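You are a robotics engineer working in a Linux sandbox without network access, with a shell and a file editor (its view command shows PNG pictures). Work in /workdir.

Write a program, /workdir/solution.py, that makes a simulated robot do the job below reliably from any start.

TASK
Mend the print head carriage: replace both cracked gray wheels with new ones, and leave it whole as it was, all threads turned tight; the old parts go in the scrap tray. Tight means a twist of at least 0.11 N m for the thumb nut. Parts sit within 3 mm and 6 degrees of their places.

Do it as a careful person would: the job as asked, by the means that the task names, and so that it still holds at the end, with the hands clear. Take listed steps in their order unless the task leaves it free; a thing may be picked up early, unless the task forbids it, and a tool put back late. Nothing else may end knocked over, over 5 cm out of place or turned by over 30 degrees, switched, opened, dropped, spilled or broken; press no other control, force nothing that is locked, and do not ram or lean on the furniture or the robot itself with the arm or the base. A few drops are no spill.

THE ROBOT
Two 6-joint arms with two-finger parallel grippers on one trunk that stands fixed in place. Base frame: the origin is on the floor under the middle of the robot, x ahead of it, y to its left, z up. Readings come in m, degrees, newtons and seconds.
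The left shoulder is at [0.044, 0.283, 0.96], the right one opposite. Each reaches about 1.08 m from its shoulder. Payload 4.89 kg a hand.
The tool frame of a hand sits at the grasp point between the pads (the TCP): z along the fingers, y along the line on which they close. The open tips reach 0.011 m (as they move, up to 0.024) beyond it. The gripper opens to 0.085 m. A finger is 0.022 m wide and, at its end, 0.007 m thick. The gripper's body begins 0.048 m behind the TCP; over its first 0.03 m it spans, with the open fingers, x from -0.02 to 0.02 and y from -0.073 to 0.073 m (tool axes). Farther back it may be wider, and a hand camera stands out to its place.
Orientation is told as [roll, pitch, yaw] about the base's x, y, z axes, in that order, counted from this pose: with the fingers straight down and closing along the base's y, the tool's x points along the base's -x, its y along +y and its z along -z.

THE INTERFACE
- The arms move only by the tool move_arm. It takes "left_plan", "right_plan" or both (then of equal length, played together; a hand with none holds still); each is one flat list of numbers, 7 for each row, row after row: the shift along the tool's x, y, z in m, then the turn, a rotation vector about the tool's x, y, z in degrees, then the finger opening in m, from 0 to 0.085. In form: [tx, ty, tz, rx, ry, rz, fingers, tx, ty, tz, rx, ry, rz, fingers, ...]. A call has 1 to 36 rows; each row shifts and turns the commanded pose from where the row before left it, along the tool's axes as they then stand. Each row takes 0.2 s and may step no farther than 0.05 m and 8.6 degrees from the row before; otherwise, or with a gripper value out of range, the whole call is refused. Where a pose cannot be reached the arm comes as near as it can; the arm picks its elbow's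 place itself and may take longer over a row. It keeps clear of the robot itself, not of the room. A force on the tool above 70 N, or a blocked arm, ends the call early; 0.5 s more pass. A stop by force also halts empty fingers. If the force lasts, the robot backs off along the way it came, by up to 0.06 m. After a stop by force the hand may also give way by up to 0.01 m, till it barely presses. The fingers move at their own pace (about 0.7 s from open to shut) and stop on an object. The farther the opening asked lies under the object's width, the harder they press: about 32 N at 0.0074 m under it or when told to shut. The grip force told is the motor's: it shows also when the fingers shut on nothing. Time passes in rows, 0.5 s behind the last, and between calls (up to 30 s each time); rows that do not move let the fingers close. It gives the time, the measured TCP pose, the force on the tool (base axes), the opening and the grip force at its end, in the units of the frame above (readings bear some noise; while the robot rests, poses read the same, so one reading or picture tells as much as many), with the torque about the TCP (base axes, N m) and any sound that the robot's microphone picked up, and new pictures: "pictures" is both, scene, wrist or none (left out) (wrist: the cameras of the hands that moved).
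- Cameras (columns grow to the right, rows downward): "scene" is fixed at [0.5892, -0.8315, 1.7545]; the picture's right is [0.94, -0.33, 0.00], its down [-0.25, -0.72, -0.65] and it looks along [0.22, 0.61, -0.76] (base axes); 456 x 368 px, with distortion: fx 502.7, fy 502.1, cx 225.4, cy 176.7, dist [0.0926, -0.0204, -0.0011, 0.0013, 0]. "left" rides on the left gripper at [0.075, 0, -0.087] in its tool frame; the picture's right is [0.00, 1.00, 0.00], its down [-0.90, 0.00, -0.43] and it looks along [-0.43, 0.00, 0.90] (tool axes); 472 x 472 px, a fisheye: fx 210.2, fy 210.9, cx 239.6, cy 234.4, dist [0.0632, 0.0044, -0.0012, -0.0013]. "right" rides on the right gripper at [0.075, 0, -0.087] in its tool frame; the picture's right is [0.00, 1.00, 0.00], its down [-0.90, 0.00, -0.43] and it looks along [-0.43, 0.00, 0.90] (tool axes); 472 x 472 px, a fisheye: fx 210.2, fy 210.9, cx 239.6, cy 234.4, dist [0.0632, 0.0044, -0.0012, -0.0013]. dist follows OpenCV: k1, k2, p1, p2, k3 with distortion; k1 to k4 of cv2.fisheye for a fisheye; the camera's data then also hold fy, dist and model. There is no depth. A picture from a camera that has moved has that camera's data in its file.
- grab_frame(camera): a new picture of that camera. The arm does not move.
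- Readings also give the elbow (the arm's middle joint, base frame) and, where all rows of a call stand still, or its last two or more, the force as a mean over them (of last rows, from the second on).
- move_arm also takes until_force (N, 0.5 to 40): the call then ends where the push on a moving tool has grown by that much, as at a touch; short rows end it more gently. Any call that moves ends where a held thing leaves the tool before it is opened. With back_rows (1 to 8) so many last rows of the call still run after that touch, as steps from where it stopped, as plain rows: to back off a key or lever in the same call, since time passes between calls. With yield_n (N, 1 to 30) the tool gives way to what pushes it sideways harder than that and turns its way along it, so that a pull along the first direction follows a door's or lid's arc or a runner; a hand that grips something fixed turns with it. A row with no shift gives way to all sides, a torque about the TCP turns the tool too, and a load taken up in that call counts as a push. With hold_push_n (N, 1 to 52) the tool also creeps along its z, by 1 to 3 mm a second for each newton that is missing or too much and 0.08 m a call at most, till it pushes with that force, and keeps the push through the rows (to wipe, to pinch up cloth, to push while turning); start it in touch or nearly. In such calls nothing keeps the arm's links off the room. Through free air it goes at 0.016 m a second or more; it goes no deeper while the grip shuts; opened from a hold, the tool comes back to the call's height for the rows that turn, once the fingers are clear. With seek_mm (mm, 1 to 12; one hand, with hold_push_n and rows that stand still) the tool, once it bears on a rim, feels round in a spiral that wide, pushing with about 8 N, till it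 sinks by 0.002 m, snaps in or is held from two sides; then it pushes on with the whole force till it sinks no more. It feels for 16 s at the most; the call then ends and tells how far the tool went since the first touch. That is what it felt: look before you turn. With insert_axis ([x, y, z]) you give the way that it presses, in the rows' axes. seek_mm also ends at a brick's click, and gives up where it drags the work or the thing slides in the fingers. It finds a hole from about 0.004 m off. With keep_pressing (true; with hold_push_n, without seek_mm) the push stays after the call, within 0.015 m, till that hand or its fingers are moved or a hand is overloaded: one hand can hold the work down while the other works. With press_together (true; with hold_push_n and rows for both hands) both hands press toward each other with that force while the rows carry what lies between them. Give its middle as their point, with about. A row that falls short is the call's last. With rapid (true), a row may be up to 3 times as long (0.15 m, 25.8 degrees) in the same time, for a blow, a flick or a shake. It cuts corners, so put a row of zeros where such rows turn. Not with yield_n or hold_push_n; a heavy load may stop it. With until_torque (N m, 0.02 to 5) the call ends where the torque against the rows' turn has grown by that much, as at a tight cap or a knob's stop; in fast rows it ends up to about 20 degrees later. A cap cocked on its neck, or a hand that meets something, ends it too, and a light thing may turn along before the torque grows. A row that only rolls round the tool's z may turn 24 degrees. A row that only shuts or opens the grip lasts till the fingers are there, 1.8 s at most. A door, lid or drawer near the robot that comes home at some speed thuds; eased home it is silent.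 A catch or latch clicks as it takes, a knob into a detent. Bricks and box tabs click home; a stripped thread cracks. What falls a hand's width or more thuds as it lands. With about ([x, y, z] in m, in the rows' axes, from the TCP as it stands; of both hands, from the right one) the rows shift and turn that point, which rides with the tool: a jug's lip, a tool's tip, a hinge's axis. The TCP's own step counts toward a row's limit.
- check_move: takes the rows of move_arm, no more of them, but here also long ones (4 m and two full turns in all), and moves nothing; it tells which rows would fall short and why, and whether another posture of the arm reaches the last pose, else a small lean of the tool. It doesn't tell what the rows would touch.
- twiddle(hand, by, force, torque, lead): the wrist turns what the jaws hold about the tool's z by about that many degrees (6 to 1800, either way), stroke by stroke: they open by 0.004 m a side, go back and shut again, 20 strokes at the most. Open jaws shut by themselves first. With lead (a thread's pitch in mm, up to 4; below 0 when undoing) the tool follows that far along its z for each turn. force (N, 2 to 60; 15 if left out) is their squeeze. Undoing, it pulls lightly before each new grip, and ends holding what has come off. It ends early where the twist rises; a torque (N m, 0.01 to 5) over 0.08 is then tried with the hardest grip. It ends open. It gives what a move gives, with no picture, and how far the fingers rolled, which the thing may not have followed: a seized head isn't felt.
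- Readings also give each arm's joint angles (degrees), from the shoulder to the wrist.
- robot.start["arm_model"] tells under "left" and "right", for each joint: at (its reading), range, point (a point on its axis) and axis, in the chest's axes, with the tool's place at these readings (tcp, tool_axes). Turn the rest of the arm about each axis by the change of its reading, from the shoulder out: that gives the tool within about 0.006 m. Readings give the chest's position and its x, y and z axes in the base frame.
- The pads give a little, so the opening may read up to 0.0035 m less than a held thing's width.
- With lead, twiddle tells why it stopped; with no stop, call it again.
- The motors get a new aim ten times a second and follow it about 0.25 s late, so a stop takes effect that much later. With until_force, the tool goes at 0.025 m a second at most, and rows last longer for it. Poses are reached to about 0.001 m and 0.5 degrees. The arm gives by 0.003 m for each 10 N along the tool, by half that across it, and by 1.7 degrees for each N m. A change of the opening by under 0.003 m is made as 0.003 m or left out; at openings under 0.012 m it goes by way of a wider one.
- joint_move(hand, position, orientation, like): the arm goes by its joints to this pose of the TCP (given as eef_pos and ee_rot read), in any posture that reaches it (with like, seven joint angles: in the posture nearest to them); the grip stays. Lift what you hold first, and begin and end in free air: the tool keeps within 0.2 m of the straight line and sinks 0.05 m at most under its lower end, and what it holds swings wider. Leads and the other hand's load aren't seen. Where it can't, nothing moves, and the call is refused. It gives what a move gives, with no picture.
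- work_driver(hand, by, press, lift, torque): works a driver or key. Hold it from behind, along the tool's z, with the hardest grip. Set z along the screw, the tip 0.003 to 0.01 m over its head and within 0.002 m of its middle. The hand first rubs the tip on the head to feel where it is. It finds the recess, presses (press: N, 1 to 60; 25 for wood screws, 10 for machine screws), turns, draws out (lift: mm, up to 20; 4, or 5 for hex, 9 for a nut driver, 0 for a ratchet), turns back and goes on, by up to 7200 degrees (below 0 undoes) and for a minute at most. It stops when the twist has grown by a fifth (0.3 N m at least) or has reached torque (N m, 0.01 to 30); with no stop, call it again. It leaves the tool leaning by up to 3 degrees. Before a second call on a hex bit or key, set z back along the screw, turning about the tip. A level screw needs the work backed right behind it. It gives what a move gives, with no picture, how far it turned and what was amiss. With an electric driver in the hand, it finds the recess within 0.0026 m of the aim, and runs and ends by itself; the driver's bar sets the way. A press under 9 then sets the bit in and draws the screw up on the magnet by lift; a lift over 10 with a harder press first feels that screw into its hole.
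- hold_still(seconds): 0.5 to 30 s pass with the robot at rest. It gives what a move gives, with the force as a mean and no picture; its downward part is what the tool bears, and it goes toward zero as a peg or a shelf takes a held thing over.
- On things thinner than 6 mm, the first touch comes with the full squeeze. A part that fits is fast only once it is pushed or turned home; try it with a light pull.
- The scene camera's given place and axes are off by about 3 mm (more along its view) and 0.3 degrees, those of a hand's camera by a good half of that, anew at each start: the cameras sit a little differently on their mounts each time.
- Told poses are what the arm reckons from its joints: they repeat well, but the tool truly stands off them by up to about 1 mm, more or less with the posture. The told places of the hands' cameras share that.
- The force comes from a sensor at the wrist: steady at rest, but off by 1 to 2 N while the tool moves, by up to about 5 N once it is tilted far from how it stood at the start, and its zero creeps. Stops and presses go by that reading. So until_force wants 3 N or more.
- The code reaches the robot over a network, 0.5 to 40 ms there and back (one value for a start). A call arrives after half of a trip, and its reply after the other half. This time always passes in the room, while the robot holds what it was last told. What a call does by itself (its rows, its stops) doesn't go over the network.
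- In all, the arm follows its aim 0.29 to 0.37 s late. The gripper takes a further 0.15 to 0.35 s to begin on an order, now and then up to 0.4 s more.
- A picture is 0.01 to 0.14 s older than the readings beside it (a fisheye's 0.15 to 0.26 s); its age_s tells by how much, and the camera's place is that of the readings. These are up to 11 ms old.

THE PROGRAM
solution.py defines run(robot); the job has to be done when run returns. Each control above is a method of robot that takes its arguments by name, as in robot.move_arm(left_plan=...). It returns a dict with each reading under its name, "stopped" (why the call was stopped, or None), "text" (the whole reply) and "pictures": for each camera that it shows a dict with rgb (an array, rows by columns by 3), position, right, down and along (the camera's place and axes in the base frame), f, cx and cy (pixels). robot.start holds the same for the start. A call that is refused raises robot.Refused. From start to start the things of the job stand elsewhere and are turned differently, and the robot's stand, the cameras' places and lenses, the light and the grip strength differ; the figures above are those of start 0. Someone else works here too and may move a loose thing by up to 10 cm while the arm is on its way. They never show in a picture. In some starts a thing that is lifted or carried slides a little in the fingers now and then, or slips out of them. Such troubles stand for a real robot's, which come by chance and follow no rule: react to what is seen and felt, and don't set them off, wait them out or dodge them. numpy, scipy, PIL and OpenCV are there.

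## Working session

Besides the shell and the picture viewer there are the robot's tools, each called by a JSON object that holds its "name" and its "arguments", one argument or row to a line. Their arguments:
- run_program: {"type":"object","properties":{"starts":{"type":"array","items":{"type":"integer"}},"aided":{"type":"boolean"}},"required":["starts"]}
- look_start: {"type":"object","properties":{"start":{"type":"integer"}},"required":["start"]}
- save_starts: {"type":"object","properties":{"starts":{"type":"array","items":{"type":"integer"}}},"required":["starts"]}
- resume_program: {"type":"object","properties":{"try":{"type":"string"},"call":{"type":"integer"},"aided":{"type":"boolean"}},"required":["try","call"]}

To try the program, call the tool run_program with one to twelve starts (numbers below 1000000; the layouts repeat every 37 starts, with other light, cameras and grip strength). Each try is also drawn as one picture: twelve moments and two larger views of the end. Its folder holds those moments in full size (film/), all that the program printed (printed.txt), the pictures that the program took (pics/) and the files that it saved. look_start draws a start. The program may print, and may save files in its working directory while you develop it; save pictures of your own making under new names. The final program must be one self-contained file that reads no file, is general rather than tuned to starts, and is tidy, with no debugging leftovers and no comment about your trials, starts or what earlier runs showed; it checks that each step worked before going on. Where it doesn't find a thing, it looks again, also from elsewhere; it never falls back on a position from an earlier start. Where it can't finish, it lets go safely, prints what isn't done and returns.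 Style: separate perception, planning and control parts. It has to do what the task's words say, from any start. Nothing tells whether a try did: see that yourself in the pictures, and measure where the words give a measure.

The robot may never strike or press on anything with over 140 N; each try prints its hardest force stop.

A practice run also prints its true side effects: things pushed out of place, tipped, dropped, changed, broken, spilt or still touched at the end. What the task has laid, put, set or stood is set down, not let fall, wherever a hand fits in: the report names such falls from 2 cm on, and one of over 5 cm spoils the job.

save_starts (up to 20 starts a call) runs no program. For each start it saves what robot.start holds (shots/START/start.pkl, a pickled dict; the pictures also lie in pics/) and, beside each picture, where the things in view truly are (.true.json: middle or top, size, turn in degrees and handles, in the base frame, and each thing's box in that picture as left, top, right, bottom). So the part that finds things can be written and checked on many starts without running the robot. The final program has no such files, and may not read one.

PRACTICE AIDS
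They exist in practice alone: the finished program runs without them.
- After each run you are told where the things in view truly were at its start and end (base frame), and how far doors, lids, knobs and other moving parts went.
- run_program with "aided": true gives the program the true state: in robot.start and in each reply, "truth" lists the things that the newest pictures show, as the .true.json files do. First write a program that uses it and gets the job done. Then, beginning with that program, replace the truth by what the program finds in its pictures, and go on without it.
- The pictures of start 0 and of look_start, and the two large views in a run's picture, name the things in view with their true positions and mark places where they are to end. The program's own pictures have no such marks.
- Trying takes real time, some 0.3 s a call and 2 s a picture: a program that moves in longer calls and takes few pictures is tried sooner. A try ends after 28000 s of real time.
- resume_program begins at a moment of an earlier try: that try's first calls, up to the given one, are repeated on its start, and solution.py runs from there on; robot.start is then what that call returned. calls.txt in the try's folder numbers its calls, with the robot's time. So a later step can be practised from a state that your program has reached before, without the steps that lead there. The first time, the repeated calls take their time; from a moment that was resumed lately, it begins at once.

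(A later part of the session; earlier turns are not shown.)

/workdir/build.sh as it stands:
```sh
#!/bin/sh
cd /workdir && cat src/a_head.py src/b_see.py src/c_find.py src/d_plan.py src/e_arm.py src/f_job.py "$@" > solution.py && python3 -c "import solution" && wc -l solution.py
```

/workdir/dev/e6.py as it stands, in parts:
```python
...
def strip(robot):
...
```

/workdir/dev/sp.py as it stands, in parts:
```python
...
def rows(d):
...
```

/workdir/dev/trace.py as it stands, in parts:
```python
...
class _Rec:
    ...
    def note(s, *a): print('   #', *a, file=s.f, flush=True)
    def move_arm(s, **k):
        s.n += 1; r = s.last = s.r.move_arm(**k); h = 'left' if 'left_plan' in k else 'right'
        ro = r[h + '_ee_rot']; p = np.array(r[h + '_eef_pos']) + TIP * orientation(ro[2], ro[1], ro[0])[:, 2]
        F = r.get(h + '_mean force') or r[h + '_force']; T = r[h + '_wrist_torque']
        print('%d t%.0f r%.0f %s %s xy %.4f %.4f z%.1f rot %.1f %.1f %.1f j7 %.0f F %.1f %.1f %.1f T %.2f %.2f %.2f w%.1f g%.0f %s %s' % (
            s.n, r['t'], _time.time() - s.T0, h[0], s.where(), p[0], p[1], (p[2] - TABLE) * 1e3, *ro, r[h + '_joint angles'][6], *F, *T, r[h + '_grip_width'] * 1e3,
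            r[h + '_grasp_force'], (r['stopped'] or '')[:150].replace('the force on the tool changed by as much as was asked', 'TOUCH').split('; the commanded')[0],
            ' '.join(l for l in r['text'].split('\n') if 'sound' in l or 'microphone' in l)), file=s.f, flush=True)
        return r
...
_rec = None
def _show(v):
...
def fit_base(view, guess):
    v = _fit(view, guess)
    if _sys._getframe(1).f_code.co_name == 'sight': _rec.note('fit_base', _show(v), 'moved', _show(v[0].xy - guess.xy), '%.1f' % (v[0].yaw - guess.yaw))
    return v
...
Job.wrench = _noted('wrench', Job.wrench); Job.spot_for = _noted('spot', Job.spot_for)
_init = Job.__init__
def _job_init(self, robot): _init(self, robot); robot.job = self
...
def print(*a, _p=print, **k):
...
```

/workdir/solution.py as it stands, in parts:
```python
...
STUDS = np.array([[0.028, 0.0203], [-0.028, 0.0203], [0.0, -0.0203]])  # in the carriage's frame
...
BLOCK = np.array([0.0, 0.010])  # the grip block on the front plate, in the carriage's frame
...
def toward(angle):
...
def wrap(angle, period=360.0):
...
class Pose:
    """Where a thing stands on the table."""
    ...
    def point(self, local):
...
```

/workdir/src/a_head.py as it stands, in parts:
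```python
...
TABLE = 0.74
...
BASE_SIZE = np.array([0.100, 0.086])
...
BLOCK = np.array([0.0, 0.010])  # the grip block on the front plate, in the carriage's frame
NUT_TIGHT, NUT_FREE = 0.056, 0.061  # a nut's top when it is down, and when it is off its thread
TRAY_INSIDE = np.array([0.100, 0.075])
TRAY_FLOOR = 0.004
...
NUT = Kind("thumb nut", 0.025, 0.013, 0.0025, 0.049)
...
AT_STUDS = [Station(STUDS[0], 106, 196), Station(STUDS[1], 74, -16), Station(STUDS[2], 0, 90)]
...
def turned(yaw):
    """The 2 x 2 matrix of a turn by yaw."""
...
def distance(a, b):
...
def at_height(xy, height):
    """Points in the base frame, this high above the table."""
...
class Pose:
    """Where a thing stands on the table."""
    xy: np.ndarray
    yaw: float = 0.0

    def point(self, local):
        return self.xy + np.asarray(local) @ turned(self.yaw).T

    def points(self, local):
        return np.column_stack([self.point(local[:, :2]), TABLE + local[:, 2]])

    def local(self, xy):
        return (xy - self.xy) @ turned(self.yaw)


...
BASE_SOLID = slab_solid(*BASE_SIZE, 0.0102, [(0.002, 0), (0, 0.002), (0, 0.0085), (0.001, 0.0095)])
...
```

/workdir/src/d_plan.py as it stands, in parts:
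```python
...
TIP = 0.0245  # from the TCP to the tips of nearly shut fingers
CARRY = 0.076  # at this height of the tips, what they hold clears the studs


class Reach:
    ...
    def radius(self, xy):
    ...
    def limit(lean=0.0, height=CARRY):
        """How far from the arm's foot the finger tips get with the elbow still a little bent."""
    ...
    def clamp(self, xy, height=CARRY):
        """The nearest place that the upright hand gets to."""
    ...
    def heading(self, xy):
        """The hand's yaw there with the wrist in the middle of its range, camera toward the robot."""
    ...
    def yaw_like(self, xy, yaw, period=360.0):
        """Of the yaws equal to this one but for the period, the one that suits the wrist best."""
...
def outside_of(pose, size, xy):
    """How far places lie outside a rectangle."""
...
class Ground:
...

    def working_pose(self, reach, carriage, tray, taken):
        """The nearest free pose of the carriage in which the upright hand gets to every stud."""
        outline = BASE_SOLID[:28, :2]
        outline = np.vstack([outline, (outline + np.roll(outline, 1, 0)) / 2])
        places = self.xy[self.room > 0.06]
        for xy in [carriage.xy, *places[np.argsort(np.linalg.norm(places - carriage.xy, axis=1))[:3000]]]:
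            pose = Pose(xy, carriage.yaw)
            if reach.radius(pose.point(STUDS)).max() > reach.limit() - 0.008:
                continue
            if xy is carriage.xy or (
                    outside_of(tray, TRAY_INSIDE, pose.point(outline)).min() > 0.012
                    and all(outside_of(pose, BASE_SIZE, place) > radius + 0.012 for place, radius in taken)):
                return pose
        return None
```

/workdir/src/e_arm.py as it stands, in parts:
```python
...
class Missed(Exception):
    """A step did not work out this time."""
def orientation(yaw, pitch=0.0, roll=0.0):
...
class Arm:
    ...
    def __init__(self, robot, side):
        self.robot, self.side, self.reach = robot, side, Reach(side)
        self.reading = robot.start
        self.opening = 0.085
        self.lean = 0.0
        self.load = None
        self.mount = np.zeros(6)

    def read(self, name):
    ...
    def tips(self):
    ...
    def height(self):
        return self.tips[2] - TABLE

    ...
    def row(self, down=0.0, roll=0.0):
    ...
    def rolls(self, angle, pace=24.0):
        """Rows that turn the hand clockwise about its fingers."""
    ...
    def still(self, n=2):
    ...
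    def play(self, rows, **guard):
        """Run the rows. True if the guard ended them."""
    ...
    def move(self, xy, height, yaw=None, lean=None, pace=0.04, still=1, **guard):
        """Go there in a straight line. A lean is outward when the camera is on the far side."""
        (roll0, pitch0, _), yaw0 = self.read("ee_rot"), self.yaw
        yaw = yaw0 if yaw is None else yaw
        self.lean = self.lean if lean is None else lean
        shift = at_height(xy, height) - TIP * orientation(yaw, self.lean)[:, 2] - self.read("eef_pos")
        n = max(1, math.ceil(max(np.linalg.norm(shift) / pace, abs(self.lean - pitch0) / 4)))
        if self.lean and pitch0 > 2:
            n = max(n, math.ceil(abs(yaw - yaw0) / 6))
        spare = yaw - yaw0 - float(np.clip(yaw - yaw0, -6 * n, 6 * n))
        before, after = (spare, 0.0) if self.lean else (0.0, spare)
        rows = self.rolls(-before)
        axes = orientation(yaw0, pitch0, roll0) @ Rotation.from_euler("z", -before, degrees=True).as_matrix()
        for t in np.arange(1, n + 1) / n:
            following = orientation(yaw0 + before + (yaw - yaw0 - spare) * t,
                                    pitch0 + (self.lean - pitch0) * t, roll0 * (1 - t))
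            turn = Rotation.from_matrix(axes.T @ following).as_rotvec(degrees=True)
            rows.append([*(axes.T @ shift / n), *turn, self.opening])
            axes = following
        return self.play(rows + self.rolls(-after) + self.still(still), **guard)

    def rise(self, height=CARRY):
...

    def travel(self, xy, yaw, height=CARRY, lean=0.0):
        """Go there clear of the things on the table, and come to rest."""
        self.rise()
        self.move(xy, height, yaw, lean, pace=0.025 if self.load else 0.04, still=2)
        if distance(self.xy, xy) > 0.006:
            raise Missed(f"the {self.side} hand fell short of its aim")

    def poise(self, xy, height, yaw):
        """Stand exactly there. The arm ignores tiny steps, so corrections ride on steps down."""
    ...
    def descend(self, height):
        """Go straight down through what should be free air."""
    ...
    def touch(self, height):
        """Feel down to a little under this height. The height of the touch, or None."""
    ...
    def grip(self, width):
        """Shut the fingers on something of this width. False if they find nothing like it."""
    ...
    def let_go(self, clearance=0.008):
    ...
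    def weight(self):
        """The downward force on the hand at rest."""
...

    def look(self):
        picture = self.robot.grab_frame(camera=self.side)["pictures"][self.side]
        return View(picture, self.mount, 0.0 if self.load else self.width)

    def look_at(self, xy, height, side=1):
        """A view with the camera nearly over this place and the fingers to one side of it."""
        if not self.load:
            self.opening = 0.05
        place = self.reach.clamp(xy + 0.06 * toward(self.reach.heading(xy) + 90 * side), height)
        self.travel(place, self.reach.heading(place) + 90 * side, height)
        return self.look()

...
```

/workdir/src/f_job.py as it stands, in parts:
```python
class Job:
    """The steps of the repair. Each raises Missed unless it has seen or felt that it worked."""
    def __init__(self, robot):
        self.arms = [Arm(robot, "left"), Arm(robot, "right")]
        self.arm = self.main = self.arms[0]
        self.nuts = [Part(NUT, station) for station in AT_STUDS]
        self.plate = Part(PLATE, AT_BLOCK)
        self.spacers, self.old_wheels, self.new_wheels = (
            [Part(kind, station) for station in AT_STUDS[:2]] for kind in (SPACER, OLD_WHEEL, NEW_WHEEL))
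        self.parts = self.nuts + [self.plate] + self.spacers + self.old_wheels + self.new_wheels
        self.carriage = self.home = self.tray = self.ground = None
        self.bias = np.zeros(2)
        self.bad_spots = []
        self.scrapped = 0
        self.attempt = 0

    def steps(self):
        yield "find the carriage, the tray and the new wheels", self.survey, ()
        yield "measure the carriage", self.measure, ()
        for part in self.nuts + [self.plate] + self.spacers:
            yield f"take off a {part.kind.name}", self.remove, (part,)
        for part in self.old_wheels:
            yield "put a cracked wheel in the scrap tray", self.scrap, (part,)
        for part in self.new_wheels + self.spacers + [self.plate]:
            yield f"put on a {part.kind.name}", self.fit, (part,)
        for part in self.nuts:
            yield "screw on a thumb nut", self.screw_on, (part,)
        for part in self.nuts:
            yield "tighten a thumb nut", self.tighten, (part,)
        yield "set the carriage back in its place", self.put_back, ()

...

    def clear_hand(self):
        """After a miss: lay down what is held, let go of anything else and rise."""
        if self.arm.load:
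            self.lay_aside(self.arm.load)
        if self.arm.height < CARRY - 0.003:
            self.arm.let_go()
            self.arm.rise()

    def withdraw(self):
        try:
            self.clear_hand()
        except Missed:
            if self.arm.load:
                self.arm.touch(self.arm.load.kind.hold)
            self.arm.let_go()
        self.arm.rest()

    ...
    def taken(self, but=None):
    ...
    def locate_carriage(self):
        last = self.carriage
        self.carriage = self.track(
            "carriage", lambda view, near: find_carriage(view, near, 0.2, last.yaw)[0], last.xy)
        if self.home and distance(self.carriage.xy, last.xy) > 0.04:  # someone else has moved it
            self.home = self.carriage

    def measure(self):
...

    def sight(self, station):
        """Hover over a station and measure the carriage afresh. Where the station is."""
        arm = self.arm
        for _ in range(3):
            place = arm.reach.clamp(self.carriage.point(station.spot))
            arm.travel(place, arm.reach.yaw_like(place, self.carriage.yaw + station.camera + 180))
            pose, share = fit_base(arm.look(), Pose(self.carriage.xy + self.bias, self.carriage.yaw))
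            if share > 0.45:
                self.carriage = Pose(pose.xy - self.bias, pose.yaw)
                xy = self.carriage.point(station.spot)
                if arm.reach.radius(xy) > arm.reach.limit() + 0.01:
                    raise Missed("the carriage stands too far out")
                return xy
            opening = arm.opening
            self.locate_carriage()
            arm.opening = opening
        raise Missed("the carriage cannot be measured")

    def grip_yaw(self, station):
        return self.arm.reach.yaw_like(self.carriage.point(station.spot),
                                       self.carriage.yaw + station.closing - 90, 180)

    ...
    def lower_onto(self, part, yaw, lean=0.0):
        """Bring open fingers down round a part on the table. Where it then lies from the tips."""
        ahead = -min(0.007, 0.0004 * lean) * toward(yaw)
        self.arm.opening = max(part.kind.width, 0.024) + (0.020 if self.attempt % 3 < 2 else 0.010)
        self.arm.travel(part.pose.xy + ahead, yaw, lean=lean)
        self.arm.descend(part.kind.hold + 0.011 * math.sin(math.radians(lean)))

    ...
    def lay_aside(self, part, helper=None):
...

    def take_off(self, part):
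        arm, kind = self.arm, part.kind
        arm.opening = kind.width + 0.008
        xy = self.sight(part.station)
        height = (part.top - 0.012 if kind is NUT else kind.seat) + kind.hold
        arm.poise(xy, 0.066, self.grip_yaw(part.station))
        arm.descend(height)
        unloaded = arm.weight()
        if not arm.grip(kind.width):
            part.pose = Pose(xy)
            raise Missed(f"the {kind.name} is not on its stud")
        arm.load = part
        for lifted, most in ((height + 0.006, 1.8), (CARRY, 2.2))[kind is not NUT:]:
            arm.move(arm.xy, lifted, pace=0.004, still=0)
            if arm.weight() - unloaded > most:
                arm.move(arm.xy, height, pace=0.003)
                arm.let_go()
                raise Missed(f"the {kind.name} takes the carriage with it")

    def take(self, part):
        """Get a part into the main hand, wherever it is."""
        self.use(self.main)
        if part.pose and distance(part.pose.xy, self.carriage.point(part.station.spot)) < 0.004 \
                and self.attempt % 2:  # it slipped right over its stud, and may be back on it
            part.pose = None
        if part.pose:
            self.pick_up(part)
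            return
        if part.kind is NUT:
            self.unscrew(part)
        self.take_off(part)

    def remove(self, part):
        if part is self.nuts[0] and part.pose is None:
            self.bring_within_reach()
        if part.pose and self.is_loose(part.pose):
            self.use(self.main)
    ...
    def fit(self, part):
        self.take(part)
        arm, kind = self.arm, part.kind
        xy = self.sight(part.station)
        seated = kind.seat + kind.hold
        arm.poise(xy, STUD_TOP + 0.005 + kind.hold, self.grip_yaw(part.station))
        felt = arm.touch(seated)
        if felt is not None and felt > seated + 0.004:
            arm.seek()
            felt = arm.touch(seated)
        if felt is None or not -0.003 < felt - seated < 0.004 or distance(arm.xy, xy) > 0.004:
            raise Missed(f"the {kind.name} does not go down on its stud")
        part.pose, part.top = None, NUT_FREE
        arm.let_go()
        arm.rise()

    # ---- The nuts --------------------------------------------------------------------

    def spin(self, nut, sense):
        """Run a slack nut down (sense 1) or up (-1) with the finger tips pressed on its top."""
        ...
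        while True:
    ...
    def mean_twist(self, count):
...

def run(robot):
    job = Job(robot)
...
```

View /workdir/dev/m.png

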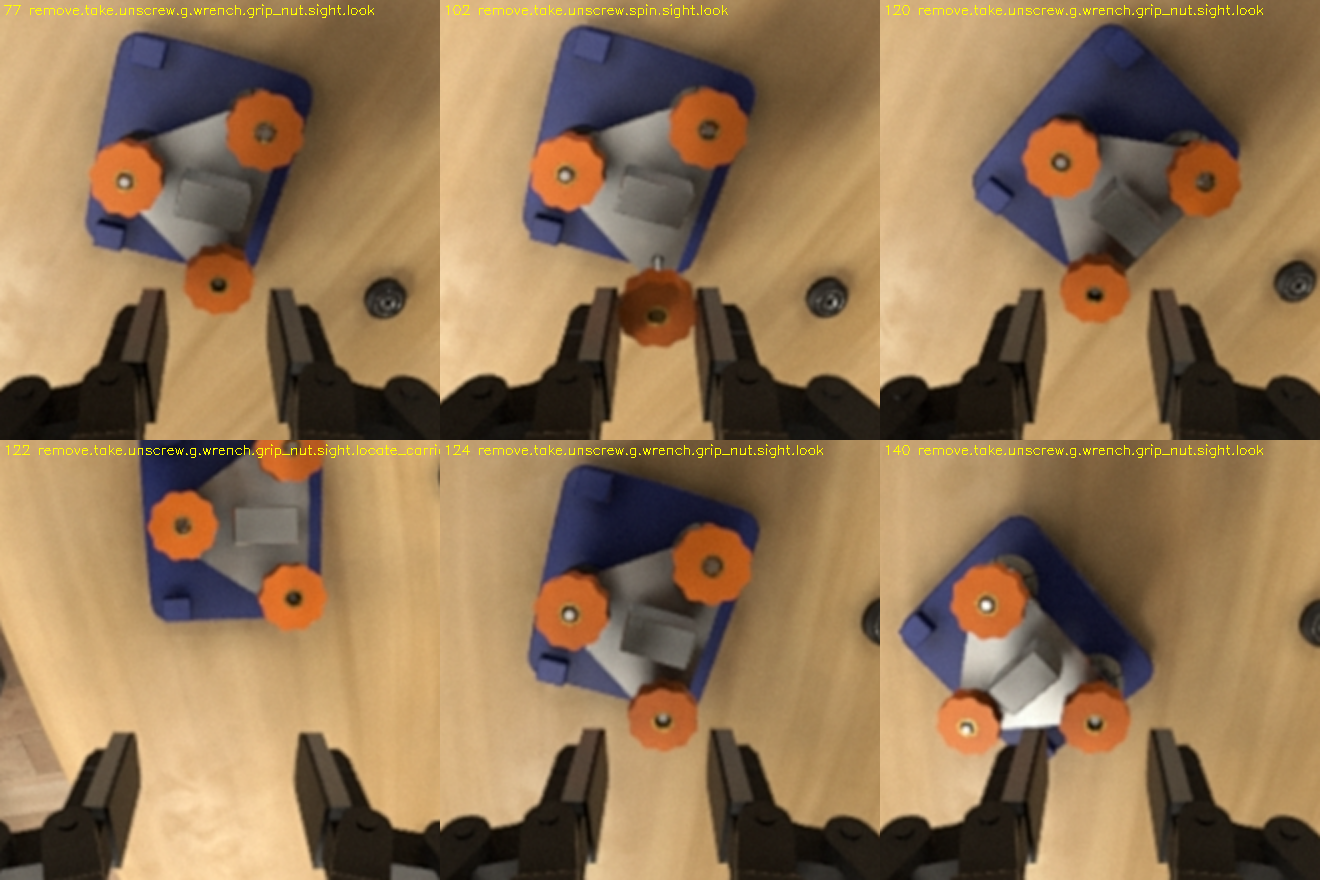

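```bash
cd /workdir; python dev/tv.py 014_start11 188 191 '' 'xxx' | cut -c1-140;  python dev/tv.py 014_start11 500 523 '' 'xxx' | cut -c1-140; for s in 10 11 18 20; do echo $s; python dev/tv.py 014_start$s 0 2000 'fit.touch|fit.seek' | awk '{printf "%s %s %s; ", $1,substr($2,5,1),$4} END{print ""}'; done;  python dev/tv.py 014_start18 366 386 '' 'xxx' | cut -c1-140
```

```text
188 g.wrench 726.3,-72.2 z47.8 y113 F-1,-0,0.3 T0.01 w25.2 
189 wrench.jaws 726.3,-72.1 z47.8 y113 F-1,-1,0.2 T-0.01 w32.4 
# wrench 0.0250
190 travel.rise 726.4,-72.0 z76.7 y113 F-1,-1,-0.7 T-0.02 w10.3 stopped in row 2 (right hand): the held thing left the tool
# PRINT Trying again: stopped in row 2 (right hand): the held thing left the tool; the commanded pose is now the measured one
191 sight.travel 726.5,-71.9 z75.3 y83 F-1,-1,-0.2 T0.00 w32.4 
# fit_base [(0.7251,-0.0833,171.9) 0.8346] moved [1.8 9.1] -1.0
500 fit.poise 725.7,-92.6 z70.4 y81 F-1,-1,-0.6 T0.00 w13.9 
501 fit.poise 725.2,-92.7 z76.2 y81 F-1,-0,-1.2 T0.00 w13.9 
502 fit.poise 727.1,-92.6 z73.3 y81 F-1,-0,-0.4 T0.00 w13.9 
503 fit.poise 726.5,-93.0 z69.8 y81 F-1,-0,-0.3 T0.00 w13.9 
504 fit.touch 726.8,-92.8 z48.0 y81 F-0,-1,0.6 T0.00 w13.9 stopped in row 13 (right hand): TOUCH
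505 let_go.jaws 726.8,-92.8 z48.0 y81 F-1,-1,-0.1 T0.00 w21.6 
506 fit.rise 726.5,-92.9 z76.1 y81 F-1,-1,-0.6 T-0.01 w21.6 
507 look_at.travel 706.8,84.4 z99.7 y118 F-1,-1,-0.6 T0.00 w49.6 
# find_parts [(0.7298,0.0292,0.0)]
509 lower_onto.travel 729.4,29.2 z75.6 y-20 F-1,-0,-0.3 T0.01 w44.9 
510 lower_onto.descend 729.3,29.5 z2.2 y-21 F-1,-1,0.1 T-0.01 w44.9 
511 grip.jaws 729.3,29.5 z2.2 y-21 F-1,-1,0.1 T-0.01 w25.6 
512 pick_up.jaws 729.3,29.5 z2.2 y-21 F-1,-1,0.1 T-0.01 w45.1 
513 take.pick_up 729.3,29.4 z2.2 y69 F-1,-0,-0.2 T0.00 w45.1 
514 grip.jaws 729.3,29.4 z2.2 y69 F-1,-1,0.0 T0.00 w25.6 
515 pick_up.rise 729.3,29.2 z75.8 y69 F-1,-0,-1.1 T-0.01 w25.6 
516 sight.travel 697.3,-98.9 z75.7 y-174 F-1,-0,-0.6 T0.00 w25.6 
# fit_base [(0.7283,-0.0826,171.2) 0.8783] moved [0.5 0.4] -0.1
518 fit.poise 696.6,-97.6 z71.3 y8 F-1,-1,-0.4 T0.00 w25.2 
519 fit.poise 698.1,-98.7 z68.8 y7 F-1,-0,-0.3 T0.01 w25.2 
520 fit.poise 697.3,-98.1 z65.6 y7 F-1,-1,-0.1 T0.03 w25.2 
521 fit.touch 697.3,-98.2 z48.3 y7 F-0,-1,2.8 T0.00 w25.2 
# PRINT Trying again: the thumb nut does not go down on its stud
# spot [820.  -5.]
522 travel.rise 696.8,-98.2 z75.0 y7 F-1,-1,-3.6 T-0.01 w25.2 
523 set_down.travel 820.8,-5.8 z75.2 y19 F-1,-1,-2.3 T0.01 w25.2 
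10
468 t z59.4; 469 t z21.5; 497 t z57.4; 498 t z19.9; 525 t z58.8; 526 t z32.2; 543 t z58.3; 544 t z31.4; 567 t z47.4; 590 t z52.2; 645 t z52.2; 700 t z59.1; 701 t z58.5; 702 s z51.2; 703 s z51.3; 704 s z52.7; 705 t z51.4; 
11
406 t z21.6; 440 t z21.0; 463 t z57.4; 464 t z30.9; 481 t z30.6; 504 t z48.0; 521 t z48.3; 
18
394 t z60.5; 395 t z59.7; 396 s z21.6; 397 s z21.7; 398 s z23.9; 399 t z21.4; 433 t z58.8; 434 t z58.3; 435 s z20.4; 436 s z22.5; 437 t z20.4; 460 t z60.9; 461 t z60.4; 462 s z32.7; 463 s z34.7; 464 t z32.8; 484 t z58.8; 485 t z58.6; 486 s z31.8; 487 s z33.8; 488 t z31.6; 511 t z47.6; 534 t z59.5; 535 t z59.6; 536 s z51.6; 537 s z52.8; 538 t z51.7; 587 t z59.4; 588 t z51.5; 639 t z58.9; 640 t z51.8; 
20
505 t z60.7; 506 t z60.7; 507 s z21.2; 508 s z23.3; 509 t z21.4; 532 t z59.5; 533 t z59.2; 534 s z20.8; 535 s z20.9; 536 s z22.9; 537 t z21.0; 560 t z60.1; 561 t z59.8; 562 s z32.2; 563 s z34.2; 564 t z32.3; 581 t z59.8; 582 t z59.6; 583 s z32.0; 584 s z34.1; 585 t z32.0; 602 t z65.3; 603 t z48.3; 626 t z60.0; 627 t z59.8; 628 s z52.0; 629 s z52.2; 630 s z53.4; 631 t z52.2; 814 t z60.1; 815 t z59.9; 816 s z51.8; 817 s z53.0; 818 t z51.8; 1006 t z59.6; 1007 t z59.6; 1008 s z52.0; 1009 s z52.9; 1010 t z51.7; 
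366 look_at.travel 903.1,-147.8 z100.2 y-81 F-0,0,-0.2 T0.00 w50.0 
# find_tray [(0.8898,-0.0894,90.0) 0.9750]
# count_scrapped 2
369 rest.rise 903.2,-147.7 z120.0 y-81 F0,-0,-0.4 T0.00 w50.0 
370 rest.travel 499.6,-549.9 z240.9 y-34 F-1,0,-0.3 T0.00 w50.0 
371 look_at.travel 770.5,284.6 z99.7 y-90 F-0,-0,1.2 T0.02 w50.4 
# find_parts [(0.7621,0.3474,0.0)]
373 lower_onto.travel 762.0,347.8 z76.1 y-40 F-0,-0,1.3 T0.02 w44.4 
374 lower_onto.descend 762.5,347.7 z3.2 y-40 F-0,-0,1.6 T0.03 w44.4 
375 grip.jaws 762.7,347.7 z2.4 y-40 F-0,-0,1.4 T0.03 w13.6 
# PRINT Trying again: the fingers missed the new wheel
376 let_go.jaws 761.7,348.3 z2.3 y-40 F-0,-0,1.5 T0.04 w21.6 
377 clear_hand.rise 761.5,347.9 z76.7 y-40 F-0,-0,0.5 T0.02 w21.6 
378 look_at.travel 757.6,407.4 z99.7 y100 F-0,-0,1.0 T0.03 w50.4 
# find_parts [(0.7352,0.2534,0.0)]
380 look_at.travel 737.6,312.8 z99.7 y92 F-0,-1,0.9 T0.03 w50.4 
# find_parts [(0.7348,0.2527,0.0)]
382 lower_onto.travel 734.9,252.6 z76.1 y-48 F-0,-0,0.8 T0.02 w44.4 
383 lower_onto.descend 735.2,252.9 z3.0 y-48 F0,-0,0.8 T0.03 w44.4 
384 grip.jaws 735.2,253.0 z3.1 y-48 F0,-1,1.3 T0.03 w23.6 
385 pick_up.jaws 735.2,253.0 z3.1 y-48 F0,-1,1.1 T0.03 w43.6 
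386 take.pick_up 735.2,252.8 z3.1 y42 F-0,-0,1.2 T0.03 w43.6 
```

```bash
cd /workdir; cat > dev/ins.py <<'E'
import sys,glob; sys.path.insert(0,'dev')
from sp import rows
import numpy as np
for d in sorted(glob.glob('runs/'+sys.argv[1])):
    R=list(rows(d)); out=[]; last=None; cur=None
    for r in R:
        if 'note' in r:
            if 'fit_base' in r['note'] and cur and 'end' in cur:
                mv=r['note'].split('moved')[1]; out.append('%d y%.0f sight%.0f %s d(%.1f,%.1f) z%.1f real%d car%s'%(cur['n'],cur['yaw'],cur['sy'],cur['k'],(cur['end']['x']-cur['x'])*1e3,(cur['end']['y']-cur['y'])*1e3,cur['end']['z'],cur['end']['r']-cur['r'],mv)); cur=None
            continue
        if 'fit.sight.travel' in r['w']: sy=r['yaw']
        if 'fit.touch' in r['w'] or 'fit.seek' in r['w']:
            if 'poise' in last['w']: cur=dict(last,k='',sy=sy)
            if cur: cur['k']+='s' if 'seek' in r['w'] else 't'; cur['end']=r
        last=r
    if out: print(d,[r['note'][:110] for r in R if 'calibrate' in r.get('note','')]); print(*out,sep='\n')
E
python dev/ins.py '014*'
```

```text
runs/014_start10 ['# calibrate [(0.8208,0.0710,-69.0) [ 0.5  1.3  0.4 -1.4 -1.8 -1.2] [ 0.1 -0. ] 0.8363]']
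467 y-43 sight-43 tt d(0.3,0.1) z21.5 real7 car [-1.2  0.8] 0.4
496 y-75 sight105 tt d(0.8,-0.6) z19.9 real7 car [-0.2  0.5] 0.2
524 y-42 sight-42 tt d(-0.9,0.3) z32.2 real10 car [-1.2  1. ] 0.2
542 y-74 sight105 tt d(-0.6,-0.1) z31.4 real9 car [-1.1  0.9] 0.5
566 y33 sight32 t d(0.4,-0.8) z47.4 real6 car [-0.3  0.4] 0.2
589 y-42 sight-42 t d(-0.4,0.3) z52.2 real11 car [-1.   0.8] 0.0
644 y-79 sight106 t d(-0.6,0.1) z52.2 real12 car [-0.6  0.8] 0.7
699 y24 sight-152 ttssst d(1.1,-1.5) z51.4 real138 car [-0.6 -0.5] -0.1
runs/014_start11 ['# calibrate [(0.7117,-0.0885,198.0) [ 1.8 -0.5 -1.   2.1  2.1  0.7] [ 0.  -0.2] 0.8853]']
405 y7 sight-174 t d(-0.2,-0.9) z21.6 real7 car [-0.6 -0.1] 0.1
439 y-25 sight-25 t d(0.4,0.2) z21.0 real6 car [ 0.5 -0. ] 0.0
462 y7 sight-174 tt d(-0.2,0.5) z30.9 real9 car [ 0.2 -0. ] 0.1
480 y-25 sight-25 t d(0.5,0.2) z30.6 real6 car [ 0.2 -0.2] 0.0
503 y81 sight-99 t d(0.3,0.2) z48.0 real6 car [0.5 0.4] -0.1
runs/014_start18 ['# calibrate [(0.8623,0.1700,266.8) [ 1.6 -0.4  3.9 -2.6  2.5  0.4] [ 0.2 -0.2] 0.8602]']
393 y-58 sight-56 ttssst d(0.8,-1.3) z21.4 real61 car [ 1.4 -0.4] 0.4
432 y-89 sight90 ttsst d(0.4,-0.3) z20.4 real13 car [1.1 1.5] -0.5
459 y-58 sight-57 ttsst d(1.0,0.5) z32.8 real18 car [0.8 0.8] 1.3
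483 y-89 sight91 ttsst d(0.6,0.2) z31.6 real15 car [1.2 1.2] -0.4
510 y17 sight18 t d(0.2,0.1) z47.6 real6 car [0.2 0.9] -0.2
533 y-57 sight-57 ttsst d(0.7,-0.3) z51.7 real49 car [1.6 0.6] 1.2
586 y-92 sight92 tt d(0.0,-0.2) z51.5 real11 car [0.7 0.6] -0.4
638 y6 sight-166 tt d(0.0,0.0) z51.8 real15 car [0.3 0.5] -0.3
runs/014_start20 ['# calibrate [(0.8336,0.1832,242.9) [ 1.9 -0.2 -0.3 -4.7  2.4  0.6] [ 0.2 -0.2] 0.8715]']
504 y75 sight-104 ttsst d(-0.9,-0.4) z21.4 real15 car [-0.4  1.4] 0.1
531 y44 sight43 ttssst d(0.4,-2.4) z21.0 real64 car [ 2.1 -0.7] -0.7
559 y75 sight-104 ttsst d(1.1,0.7) z32.3 real17 car [1.6 0.8] 0.9
580 y44 sight42 ttsst d(-0.2,0.2) z32.0 real19 car [1.3 0.4] -0.2
601 y-31 sight-30 tt d(0.5,0.0) z48.3 real9 car [1.3 0.7] -0.4
625 y75 sight-104 ttssst d(0.8,-1.2) z52.2 real126 car [ 1.6 -1.1] 0.9
813 y8 sight22 ttsst d(0.0,-0.4) z51.8 real43 car [ 1.6 -0.3] 0.4
1005 y-60 sight120 ttsst d(1.7,-0.7) z51.7 real42 car [ 2.7 -0. ] -0.4
```

```bash
cd /workdir; ./build.sh; cat > dev/off.py <<'E'
import sys,glob,re; sys.path.insert(0,'dev'); sys.path.insert(0,'.')
from sp import rows
from solution import *
for d in sorted(glob.glob('runs/'+sys.argv[1])):
    R=list(rows(d)); A=[];b=[];pend=None; bias=np.zeros(2); out=[]
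    for r in R:
        if 'note' in r:
            n=r['note']
            if 'calibrate' in n: bias=np.array([float(v) for v in re.findall(r'\[([^\[\]]*)\] [\d.]+\]$',n)[0].split()])/1e3
            if 'fit_base' in n and pend:
                x,y,yaw,sh=map(float,re.match(r'# fit_base \[\((\S+),(\S+),(\S+)\) (\S+)\]',n).groups())
                if sh>0.45:
                    c=Pose(np.array([x,y])-bias,yaw); h=np.array([pend['x'],pend['y']]); pts=c.point(np.vstack([STUDS,BLOCK])); e=h-pts[np.argmin(np.linalg.norm(pts-h,axis=1))]
                    nn=toward(pend['yaw']+90); A.append(nn); b.append(e@nn*1e3); out.append('%.0f:%.1f'%(wrap(pend['yaw']+90),e@nn*1e3))
                pend=None
            continue
        if 'take_off.grip' in r['w']: pend=r
    if len(A)>2:
        A=np.array(A); b=np.array(b); A1=np.column_stack([A,np.ones(len(b))]); s=np.linalg.solve(A1.T@A1+0.05*np.eye(3),A1.T@b); print(d,np.round(s,2),'res',np.round(np.std(A1@s-b),2),*out)
E
python dev/off.py '014*'
```

```text
1256 solution.py
runs/014_start0 [0.1  0.11 0.27] res 0.03 14:0.4 145:0.3 145:0.2
runs/014_start10 [ 1.11 -0.97  0.24] res 0.21 39:0.3 12:1.2 121:-1.2 120:-1.1 46:0.6 14:1.4 47:0.1 15:0.8
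runs/014_start11 [-0.11 -0.62  0.48] res 0.15 128:-0.0 66:-0.2 172:0.8 172:0.3 98:-0.2 65:0.0 97:-0.1 65:-0.2
runs/014_start18 [-0.55 -0.42 -0.69] res 0.23 17:-0.9 -1:-1.4 107:-1.0 106:-0.9 32:-1.4 1:-1.3 32:-1.7 1:-1.2
runs/014_start20 [-1.52 -0.19 -0.02] res 0.43 -6:-1.6 -2:-1.0 128:1.5 128:1.0 57:-1.2 59:-1.1 58:-1.2 164:0.7 133:0.8 165:1.0 134:1.5 144:1.3 77:-1.1
```

```bash
cd /workdir; cp -r src dev/src_v1; python - <<'E'
def sub(s,a,b,new):
    i=s.index(a); j=s.index(b,i); return s[:i]+new+s[j:]
s=open('src/a_head.py').read()
s=s.replace('''NUT_TIGHT, NUT_FREE = 0.056, 0.061  # a nut's top when it is down, and when it is off its thread
''','''NUT_TIGHT, NUT_FREE = 0.056, 0.0606  # a nut's top when it is down, and when it is off its thread
TIGHT = 0.19  # N m as felt: the 0.11 asked, plus the thread's drag under the push, plus a margin
''')
open('src/a_head.py','w').write(s)

s=open('src/e_arm.py').read()
s=s.replace('''        self.mount = np.zeros(6)
''','''        self.mount = np.zeros(6)  # how the camera really sits on the hand
        self.level = 0.0  # how much too high the arm reckons its finger tips
''')
s=s.replace("return self.tips[2] - TABLE","return self.tips[2] - TABLE - self.level")
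s=s.replace('''        shift = at_height(xy, height) - TIP * orientation(yaw, self.lean)[:, 2] - self.read("eef_pos")
''','''        tcp = at_height(xy, height + self.level) - TIP * orientation(yaw, self.lean)[:, 2]
        shift = tcp - self.read("eef_pos")
''')
s=s.replace('''    def travel(self''','''    def ready(self, opening):
        """Rise, and only then let the fingers go to this opening."""
        self.rise()
        self.opening = opening

    def travel(self''')
s=s.replace('''        if not self.load:
            self.opening = 0.05
''','''        if not self.load:
            self.ready(0.05)
''')
s=s.replace('''    def look(self):''','''    def mean_twist(self, count, **guard):
        readings = []
        for _ in range(count):
            self.play(self.still(1), **guard)
            readings.append(self.twist)
        return float(np.mean(readings))

    def look(self):''')
open('src/e_arm.py','w').write(s)

s=open('src/f_job.py').read()
s=s.replace('''        self.bias = np.zeros(2)
''','''        self.bias = np.zeros(2)  # from the carriage's base to where light and shadow show it
        self.offset = np.zeros(2)  # from where a stud is seen to where the hand feels it
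        self.contact = None  # the hand's last touch on a stud: station, place, directions felt
''')
s=s.replace('''        yield "measure the carriage", self.measure, ()
''','''        yield "measure the carriage", self.measure, ()
        yield "bring the carriage within reach", self.bring_within_reach, ()
        yield "feel the height of the nuts", self.gauge, ()
''')
s=sub(s,"    def clear_hand(self):","    def withdraw",'''    def clear_hand(self):
        """After a miss: lay down what is held, let go of anything else and rise."""
        arm = self.arm
        if arm.load and self.carriage and outside_of(self.carriage, BASE_SIZE, arm.xy) == 0:
            self.draw_off()
        if arm.load:
            self.lay_aside(arm.load)
        if arm.height < CARRY - 0.003:
            arm.let_go()
            arm.rise()

''')
s=s.replace('''        if self.home and distance(self.carriage.xy, last.xy) > 0.04:  # someone else has moved it
            self.home = self.carriage
''','''        self.contact = None
''')
s=sub(s,"    def sight(self, station):","    def grip_yaw",'''    def gauge(self):
        """A tight nut's top is at a known height, which sets the arm's own reckoning right."""
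        top = self.touch_nut(self.nuts[2], 0)
        if abs(top - NUT_TIGHT) > 0.003:
            raise Missed("the thumb nut is not felt where it is seen")
        self.arm.level += top - NUT_TIGHT

    def glance(self):
        """The carriage's pose as seen from here, and the share of its outline that agrees."""
        pose, share = fit_base(self.arm.look(), Pose(self.carriage.xy + self.bias, self.carriage.yaw))
        return Pose(pose.xy - self.bias, pose.yaw), share

    def stands_unmoved(self):
        pose, share = self.glance()
        return share > 0.25 and distance(pose.xy, self.carriage.xy) < 0.004

    def sight(self, station):
        """Hover over a station and measure the carriage afresh. Where the hand is to go for it."""
        arm = self.arm
        for _ in range(3):
            place = arm.reach.clamp(self.carriage.point(station.spot))
            arm.travel(place, arm.reach.yaw_like(place, self.carriage.yaw + station.camera + 180))
            pose, share = self.glance()
            if share > 0.45:
                self.carriage = pose
                self.learn_offset()
                xy = pose.point(station.spot) + self.offset
                if arm.reach.radius(xy) > arm.reach.limit() + 0.01:
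                    raise Missed("the carriage stands too far out")
                return xy
            opening = arm.opening
            self.locate_carriage()
            arm.opening = opening
        raise Missed("the carriage cannot be measured")

    def learn_offset(self):
        """The light carriage gives way to the hand, so it now shows where the hand really was."""
        if self.contact:
            (station, xy, directions), self.contact = self.contact, None
            for direction in map(toward, directions):
                miss = (xy - self.carriage.point(station.spot) - self.offset) @ direction
                if abs(miss) < 0.003:
                    self.offset = self.offset + 0.4 * miss * direction

''')
s=s.replace('''        self.arm.opening = max(part.kind.width, 0.024) + (0.020 if self.attempt % 3 < 2 else 0.010)
''','''        self.arm.ready(max(part.kind.width, 0.024) + (0.020 if self.attempt % 3 < 2 else 0.010))
''').replace('''on the table. Where it then lies from the tips."""''','''on the table."""''')
s=sub(s,"    def take_off(self, part):","    def take(self",'''    def grip_on_stud(self, part):
        arm, kind = self.arm, part.kind
        arm.ready(kind.width + 0.008)
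        xy = self.sight(part.station)
        arm.poise(xy, 0.066, self.grip_yaw(part.station))
        arm.descend((part.top - 0.012 if kind is NUT else kind.seat) + kind.hold)
        if not arm.grip(kind.width):
            part.pose = Pose(xy)
            raise Missed(f"the {kind.name} is not on its stud")
        self.contact = part.station, arm.xy, [arm.yaw + 90]

    def draw_off(self):
        """Lift the held part clear of the studs. If the carriage comes too, set it down again."""
        arm, part = self.arm, self.arm.load
        height, unloaded = arm.height, arm.weight()
        arm.move(arm.xy, CARRY, pace=0.004, still=0)
        if arm.weight() - unloaded > 1.2 and not self.stands_unmoved():
            arm.move(arm.xy, height, pace=0.003)
            part.pose = None
            arm.let_go()
            raise Missed(f"the {part.kind.name} takes the carriage with it")

''')
s=s.replace('''        self.take_off(part)

    def remove(self, part):
        if part is self.nuts[0] and part.pose is None:
            self.bring_within_reach()
''','''        self.grip_on_stud(part)
        self.arm.load = part
        self.draw_off()

    def remove(self, part):
''')
s=sub(s,"        if felt is None or not -0.003","    # ---- The nuts",'''        if felt is None and self.stands_unmoved():  # the part has slid up in the fingers
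            felt = seated
        if felt is None or felt > seated + 0.004 or distance(arm.xy, xy) > 0.004:
            raise Missed(f"the {kind.name} does not go down on its stud")
        self.contact = part.station, arm.xy, [0, 90]
        part.pose, part.top = None, NUT_FREE
        arm.let_go()
        arm.rise()

''')
s=sub(s,"    def spin(self, nut, sense):","def run(robot)",'''    def touch_nut(self, nut, sense):
        """Set the finger tips on a nut's top, either side of the stud, with the wrist wound up for
        a stroke clockwise (sense 1) or back (-1). The height of that top."""
        arm = self.arm
        arm.ready(0.010)
        xy = self.sight(nut.station)
        arm.poise(xy, NUT_FREE + 0.004, arm.reach.heading(xy) + STROKE / 2 * sense)
        top = arm.touch(NUT_TIGHT)
        if top is None:
            nut.pose = Pose(xy)
            raise Missed("the thumb nut is not on its stud")
        return top

    def spin(self, nut, sense):
        """Run a slack nut along its thread with a light push, till it is down or rises no more."""
        arm, push = self.arm, 0.002 + 0.0005 * min(self.attempt, 2)
        tops = [self.touch_nut(nut, sense)]
        arm.move(arm.xy, tops[0] + 0.003)
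        while True:
            down = arm.height - tops[-1] + push + (0.0004 if sense > 0 else -0.0002)
            arm.play([arm.row(down)] + arm.rolls(STROKE * sense) + arm.still())
            nut.top = arm.height
            tops.append(nut.top)
            if sense > 0:
                done = nut.top < NUT_TIGHT + 0.0003
            else:
                done = tops[-2] > NUT_FREE - 0.0005 and nut.top - tops[-2] < 0.0003
            if done or len(tops) > 4 and sense * (tops[-5] - nut.top) < 0.001:
                break
            arm.play([arm.row(-push - 0.003), arm.row()] + arm.rolls(-STROKE * sense) + arm.still())
        arm.play([arm.row(-push - 0.008)])

    def wrench(self, nut, sense):
        """One stroke on a nut with a hard push, which also holds the carriage on the table. The
        finger tips slip before the thread can strip. True once the nut is felt tight, or loose."""
        arm, push = self.arm, min(52, 34 + 6 * self.attempt)
        self.touch_nut(nut, sense)
        zero, twists, done = arm.mean_twist(4), [], False
        arm.play(arm.still(6), hold_push_n=push)
        while len(twists) < STROKE // 48 and not done:
            arm.play(arm.rolls(48 * sense, 12) + arm.still(1), hold_push_n=push)
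            twists.append(sense * (arm.twist - zero))
            last = twists[-2:]
            done = len(last) == 2 and (np.mean(last) > TIGHT if sense > 0 else max(last) < 0.08)
        nut.top = arm.height
        arm.play([arm.row(-0.0002 * push - 0.003)] * 2)
        return done

    def unscrew(self, nut):
        if self.attempt % 3 == 2:  # a nut that has only just caught its thread does not turn back
            self.spin(nut, 1)
        if nut.top < NUT_TIGHT + 0.001 and not self.wrench(nut, -1):
            raise Missed("the thumb nut does not come loose")
        self.spin(nut, -1)
        if nut.top < NUT_FREE - 0.001:
            raise Missed("the thumb nut does not come up")

    def screw_on(self, nut):
        if nut.pose or self.attempt == 3:
            self.fit(nut)
        self.spin(nut, 1)
        if nut.top > NUT_TIGHT + 0.001:
            raise Missed("the thumb nut does not run down")

    def tighten(self, nut):
        if not any(self.wrench(nut, 1) for _ in range(3)):
            raise Missed("the thumb nut does not get tight")
        if nut.top > NUT_TIGHT + 0.001:
            raise Missed("the thumb nut is stuck above the plate")

    # ---- The carriage as a whole -----------------------------------------------------

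    def slide(self, goal):
        """Slide the whole carriage over the table by one of its tight nuts."""
        arm = self.arm
        nut = min(self.nuts, key=lambda n: max(arm.reach.radius(pose.point(n.station.spot))
                                               for pose in (self.carriage, goal)))
        self.grip_on_stud(nut)
        turn = float(np.clip(wrap(goal.yaw - self.carriage.yaw), -60, 60))
        yaw, target = self.carriage.yaw + turn, goal.point(nut.station.spot)
        pace = min(0.004, (distance(arm.xy, target + self.offset) + 1e-4) / (abs(turn) / 3 + 1))
        arm.move(target + self.offset, arm.height + 0.0003, arm.yaw + turn, pace=pace)
        arm.let_go()
        self.carriage, self.contact = Pose(target - turned(yaw) @ nut.station.spot, yaw), None
        self.sight(nut.station)
        if wrap(yaw - self.carriage.yaw) > 3:  # the nut has turned instead of the carriage
            self.tighten(nut)

    def bring_within_reach(self):
        for _ in range(3):
            goal = self.ground.working_pose(self.arm.reach, self.carriage, self.tray, self.taken())
            if goal is None:
                break
            if goal is self.carriage:
                return
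            self.slide(goal)
        raise Missed("the carriage does not come within reach")

    def put_back(self):
        self.sight(min(AT_STUDS, key=lambda at: self.arm.reach.radius(self.carriage.point(at.spot))))
        for _ in range(3):
            if (distance(self.carriage.xy, self.home.xy) < 0.0025
                    and abs(wrap(self.carriage.yaw - self.home.yaw)) < 3):
                return
            self.slide(self.home)
        raise Missed("the carriage is not in its place")


''')
open('src/f_job.py','w').write(s)

s=open('src/d_plan.py').read()
s=s.replace('''CARRY = 0.076  # at this height of the tips, what they hold clears the studs
''','''CARRY = 0.076  # at this height of the tips, what they hold clears the studs
STROKE = 336  # the turn that the wrist makes in one go
''')
s=s[:s.index("    def working_pose")]+'''    def working_pose(self, reach, carriage, tray, taken):
        """The nearest free pose of the carriage in which the upright hand gets to every stud."""
        def spare_reach(pose):
            return reach.limit() - reach.radius(pose.point(STUDS)).max()

        if spare_reach(carriage) > 0.006:
            return carriage
        outline = BASE_SOLID[:28, :2]
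        outline = np.vstack([outline, (outline + np.roll(outline, 1, 0)) / 2])
        places = self.xy[self.room > 0.06]
        for xy in places[np.argsort(np.linalg.norm(places - carriage.xy, axis=1))[:3000]]:
            pose = Pose(xy, carriage.yaw)
            gaps = [outside_of(pose, BASE_SIZE, place) - radius for place, radius in taken]
            gaps.append(outside_of(tray, TRAY_INSIDE, pose.point(outline)).min())
            if spare_reach(pose) > 0.012 and min(gaps) > 0.012:
                return pose
        return None
'''
open('src/d_plan.py','w').write(s)
s=open('dev/trace.py').read()
s=s.replace("== 'sight': _rec.note('fit_base',","== 'glance': _rec.note('fit_base' if _sys._getframe(2).f_code.co_name == 'sight' else 'unmoved',")
s=s.replace("_init = Job.__init__","""_learn = Job.learn_offset
def _l(self):
    had = self.contact; _learn(self)
    if had: _rec.note('offset', _show(self.offset), 'level %.1f' % (self.arm.level * 1e3))
Job.learn_offset = _l
_init = Job.__init__""")
s=s.replace("(p[2] - TABLE) * 1e3","(p[2] - TABLE - s.job.arm.level) * 1e3")
open('dev/trace.py','w').write(s)
E
cat > dev/x_one.py <<'E'
def _steps(self):
    yield "survey", self.survey, ()
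    yield "measure", self.measure, ()
    yield "reach", self.bring_within_reach, ()
    yield "gauge", self.gauge, ()
    n=self.nuts[0]
    yield "remove", self.remove, (n,)
    yield "screw", self.screw_on, (n,)
    yield "tighten", self.tighten, (n,)
    yield "back", self.put_back, ()
    def check():
        arm=self.arm
        self.touch_nut(n,-1); z=arm.mean_twist(4); arm.play(arm.still(6),hold_push_n=45); out=[]
        for k in range(14):
            arm.play(arm.rolls(-3)+arm.still(1),hold_push_n=45); out.append('%.2f'%(arm.twist-z))
        arm.play([arm.row(-0.012)]*2); print('undo',*out)
    yield "check", check, ()
Job.steps = _steps
E
./build.sh dev/trace.py dev/x_one.py; python -m pyflakes solution.py 2>&1 | head; grep -n "\.opening = " src/f_job.py
```

```text
1363 solution.py
python3.13: No module named pyflakes
183:            arm.opening = opening
```

{"name": "run_program", "arguments": {
  "starts": [27,20],
  "aided": true
}}

```text
start 27: the program ran to its end; ended at 411 s after 243 calls; force stops 0; side effects: none; picture: runs/016_start27/film.png
truly, at the start (base frame, m): print head carriage middle [0.847, 0.032, 0.769], turned -7.0 degrees; roller wheel middle [0.808, 0.305, 0.745], turned 48.0 degrees; roller wheel middle [0.905, 0.257, 0.745], turned -100.0 degrees; roller wheel middle [0.845, 0.011, 0.764], turned -7.0 degrees; front plate middle [0.847, 0.032, 0.79], turned -7.0 degrees; thumb nut middle [0.821, 0.055, 0.79], turned -7.0 degrees; thumb nut middle [0.877, 0.049, 0.79], turned -7.0 degrees; thumb nut middle [0.845, 0.011, 0.79], turned -7.0 degrees; cracked gray wheel middle [0.821, 0.055, 0.764], turned -7.0 degrees; cracked gray wheel middle [0.877, 0.049, 0.764], turned -7.0 degrees; scrap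 tray inside top [0.94, -0.09, 0.744], turned -90.0 degrees
truly, at the end (base frame, m): print head carriage middle [0.849, 0.031, 0.769], turned -6.0 degrees; roller wheel middle [0.808, 0.305, 0.745], turned 48.0 degrees; roller wheel middle [0.905, 0.257, 0.745], turned -100.0 degrees; brass spacer middle [0.847, 0.01, 0.754], turned -6.0 degrees; roller wheel middle [0.847, 0.01, 0.764], turned -6.0 degrees; aluminum spacer middle [0.847, 0.01, 0.775], turned -6.0 degrees; front plate middle [0.849, 0.03, 0.79], turned -6.0 degrees; thumb nut middle [0.823, 0.053, 0.79], turned -6.0 degrees; thumb nut middle [0.879, 0.048, 0.791], turned -123.0 degrees; thumb nut middle [0.847, 0.01, 0.79], turned -6.0 degrees; cracked gray wheel middle [0.823, 0.053, 0.764], turned -6.0 degrees; cracked gray wheel middle [0.879, 0.048, 0.764], turned -6.0 degrees; scrap tray inside top [0.94, -0.09, 0.744], turned -90.0 degrees
[239] undo -0.18 -0.18 -0.17 -0.17 -0.14 -0.11 -0.10 -0.09 -0.03 -0.03 -0.03 -0.03 0.01 -0.03
[243] The carriage is mended.

start 20: the program ran to its end; ended at 397 s after 239 calls; force stops 0; side effects: none; picture: runs/016_start20/film.png
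truly, at the start (base frame, m): print head carriage middle [0.832, 0.183, 0.769], turned -117.0 degrees; roller wheel middle [1.005, -0.041, 0.745], turned 133.0 degrees; aluminum spacer middle [0.862, 0.199, 0.775], turned -117.0 degrees; roller wheel middle [0.912, 0.344, 0.745], turned -169.0 degrees; roller wheel middle [0.814, 0.192, 0.764], turned -117.0 degrees; aluminum spacer middle [0.814, 0.192, 0.775], turned -117.0 degrees; front plate middle [0.832, 0.183, 0.79], turned -117.0 degrees; thumb nut middle [0.862, 0.199, 0.79], turned -117.0 degrees; thumb nut middle [0.837, 0.149, 0.79], turned -117.0 degrees; thumb nut middle [0.814, 0.192, 0.79], turned -117.0 degrees; cracked gray wheel middle [0.862, 0.199, 0.764], turned -117.0 degrees; scrap tray inside top [0.841, 0.008, 0.744], turned 55.0 degrees
truly, at the end (base frame, m): print head carriage middle [0.83, 0.185, 0.769], turned -117.0 degrees; roller wheel middle [1.005, -0.041, 0.745], turned 133.0 degrees; aluminum spacer middle [0.86, 0.202, 0.775], turned -116.0 degrees; roller wheel middle [0.912, 0.344, 0.745], turned -169.0 degrees; roller wheel middle [0.811, 0.194, 0.764], turned -117.0 degrees; aluminum spacer middle [0.811, 0.194, 0.775], turned -116.0 degrees; front plate middle [0.83, 0.185, 0.79], turned -116.0 degrees; thumb nut middle [0.86, 0.201, 0.79], turned -117.0 degrees; thumb nut middle [0.835, 0.151, 0.791], turned -51.0 degrees; thumb nut middle [0.812, 0.195, 0.79], turned -117.0 degrees; cracked gray wheel middle [0.86, 0.202, 0.764], turned -115.0 degrees; scrap tray inside top [0.841, 0.008, 0.744], turned 55.0 degrees
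[235] undo -0.12 -0.20 -0.16 -0.16 -0.13 -0.12 -0.09 -0.08 0.04 -0.02 -0.04 -0.04 -0.03 -0.04
[239] The carriage is mended.
```

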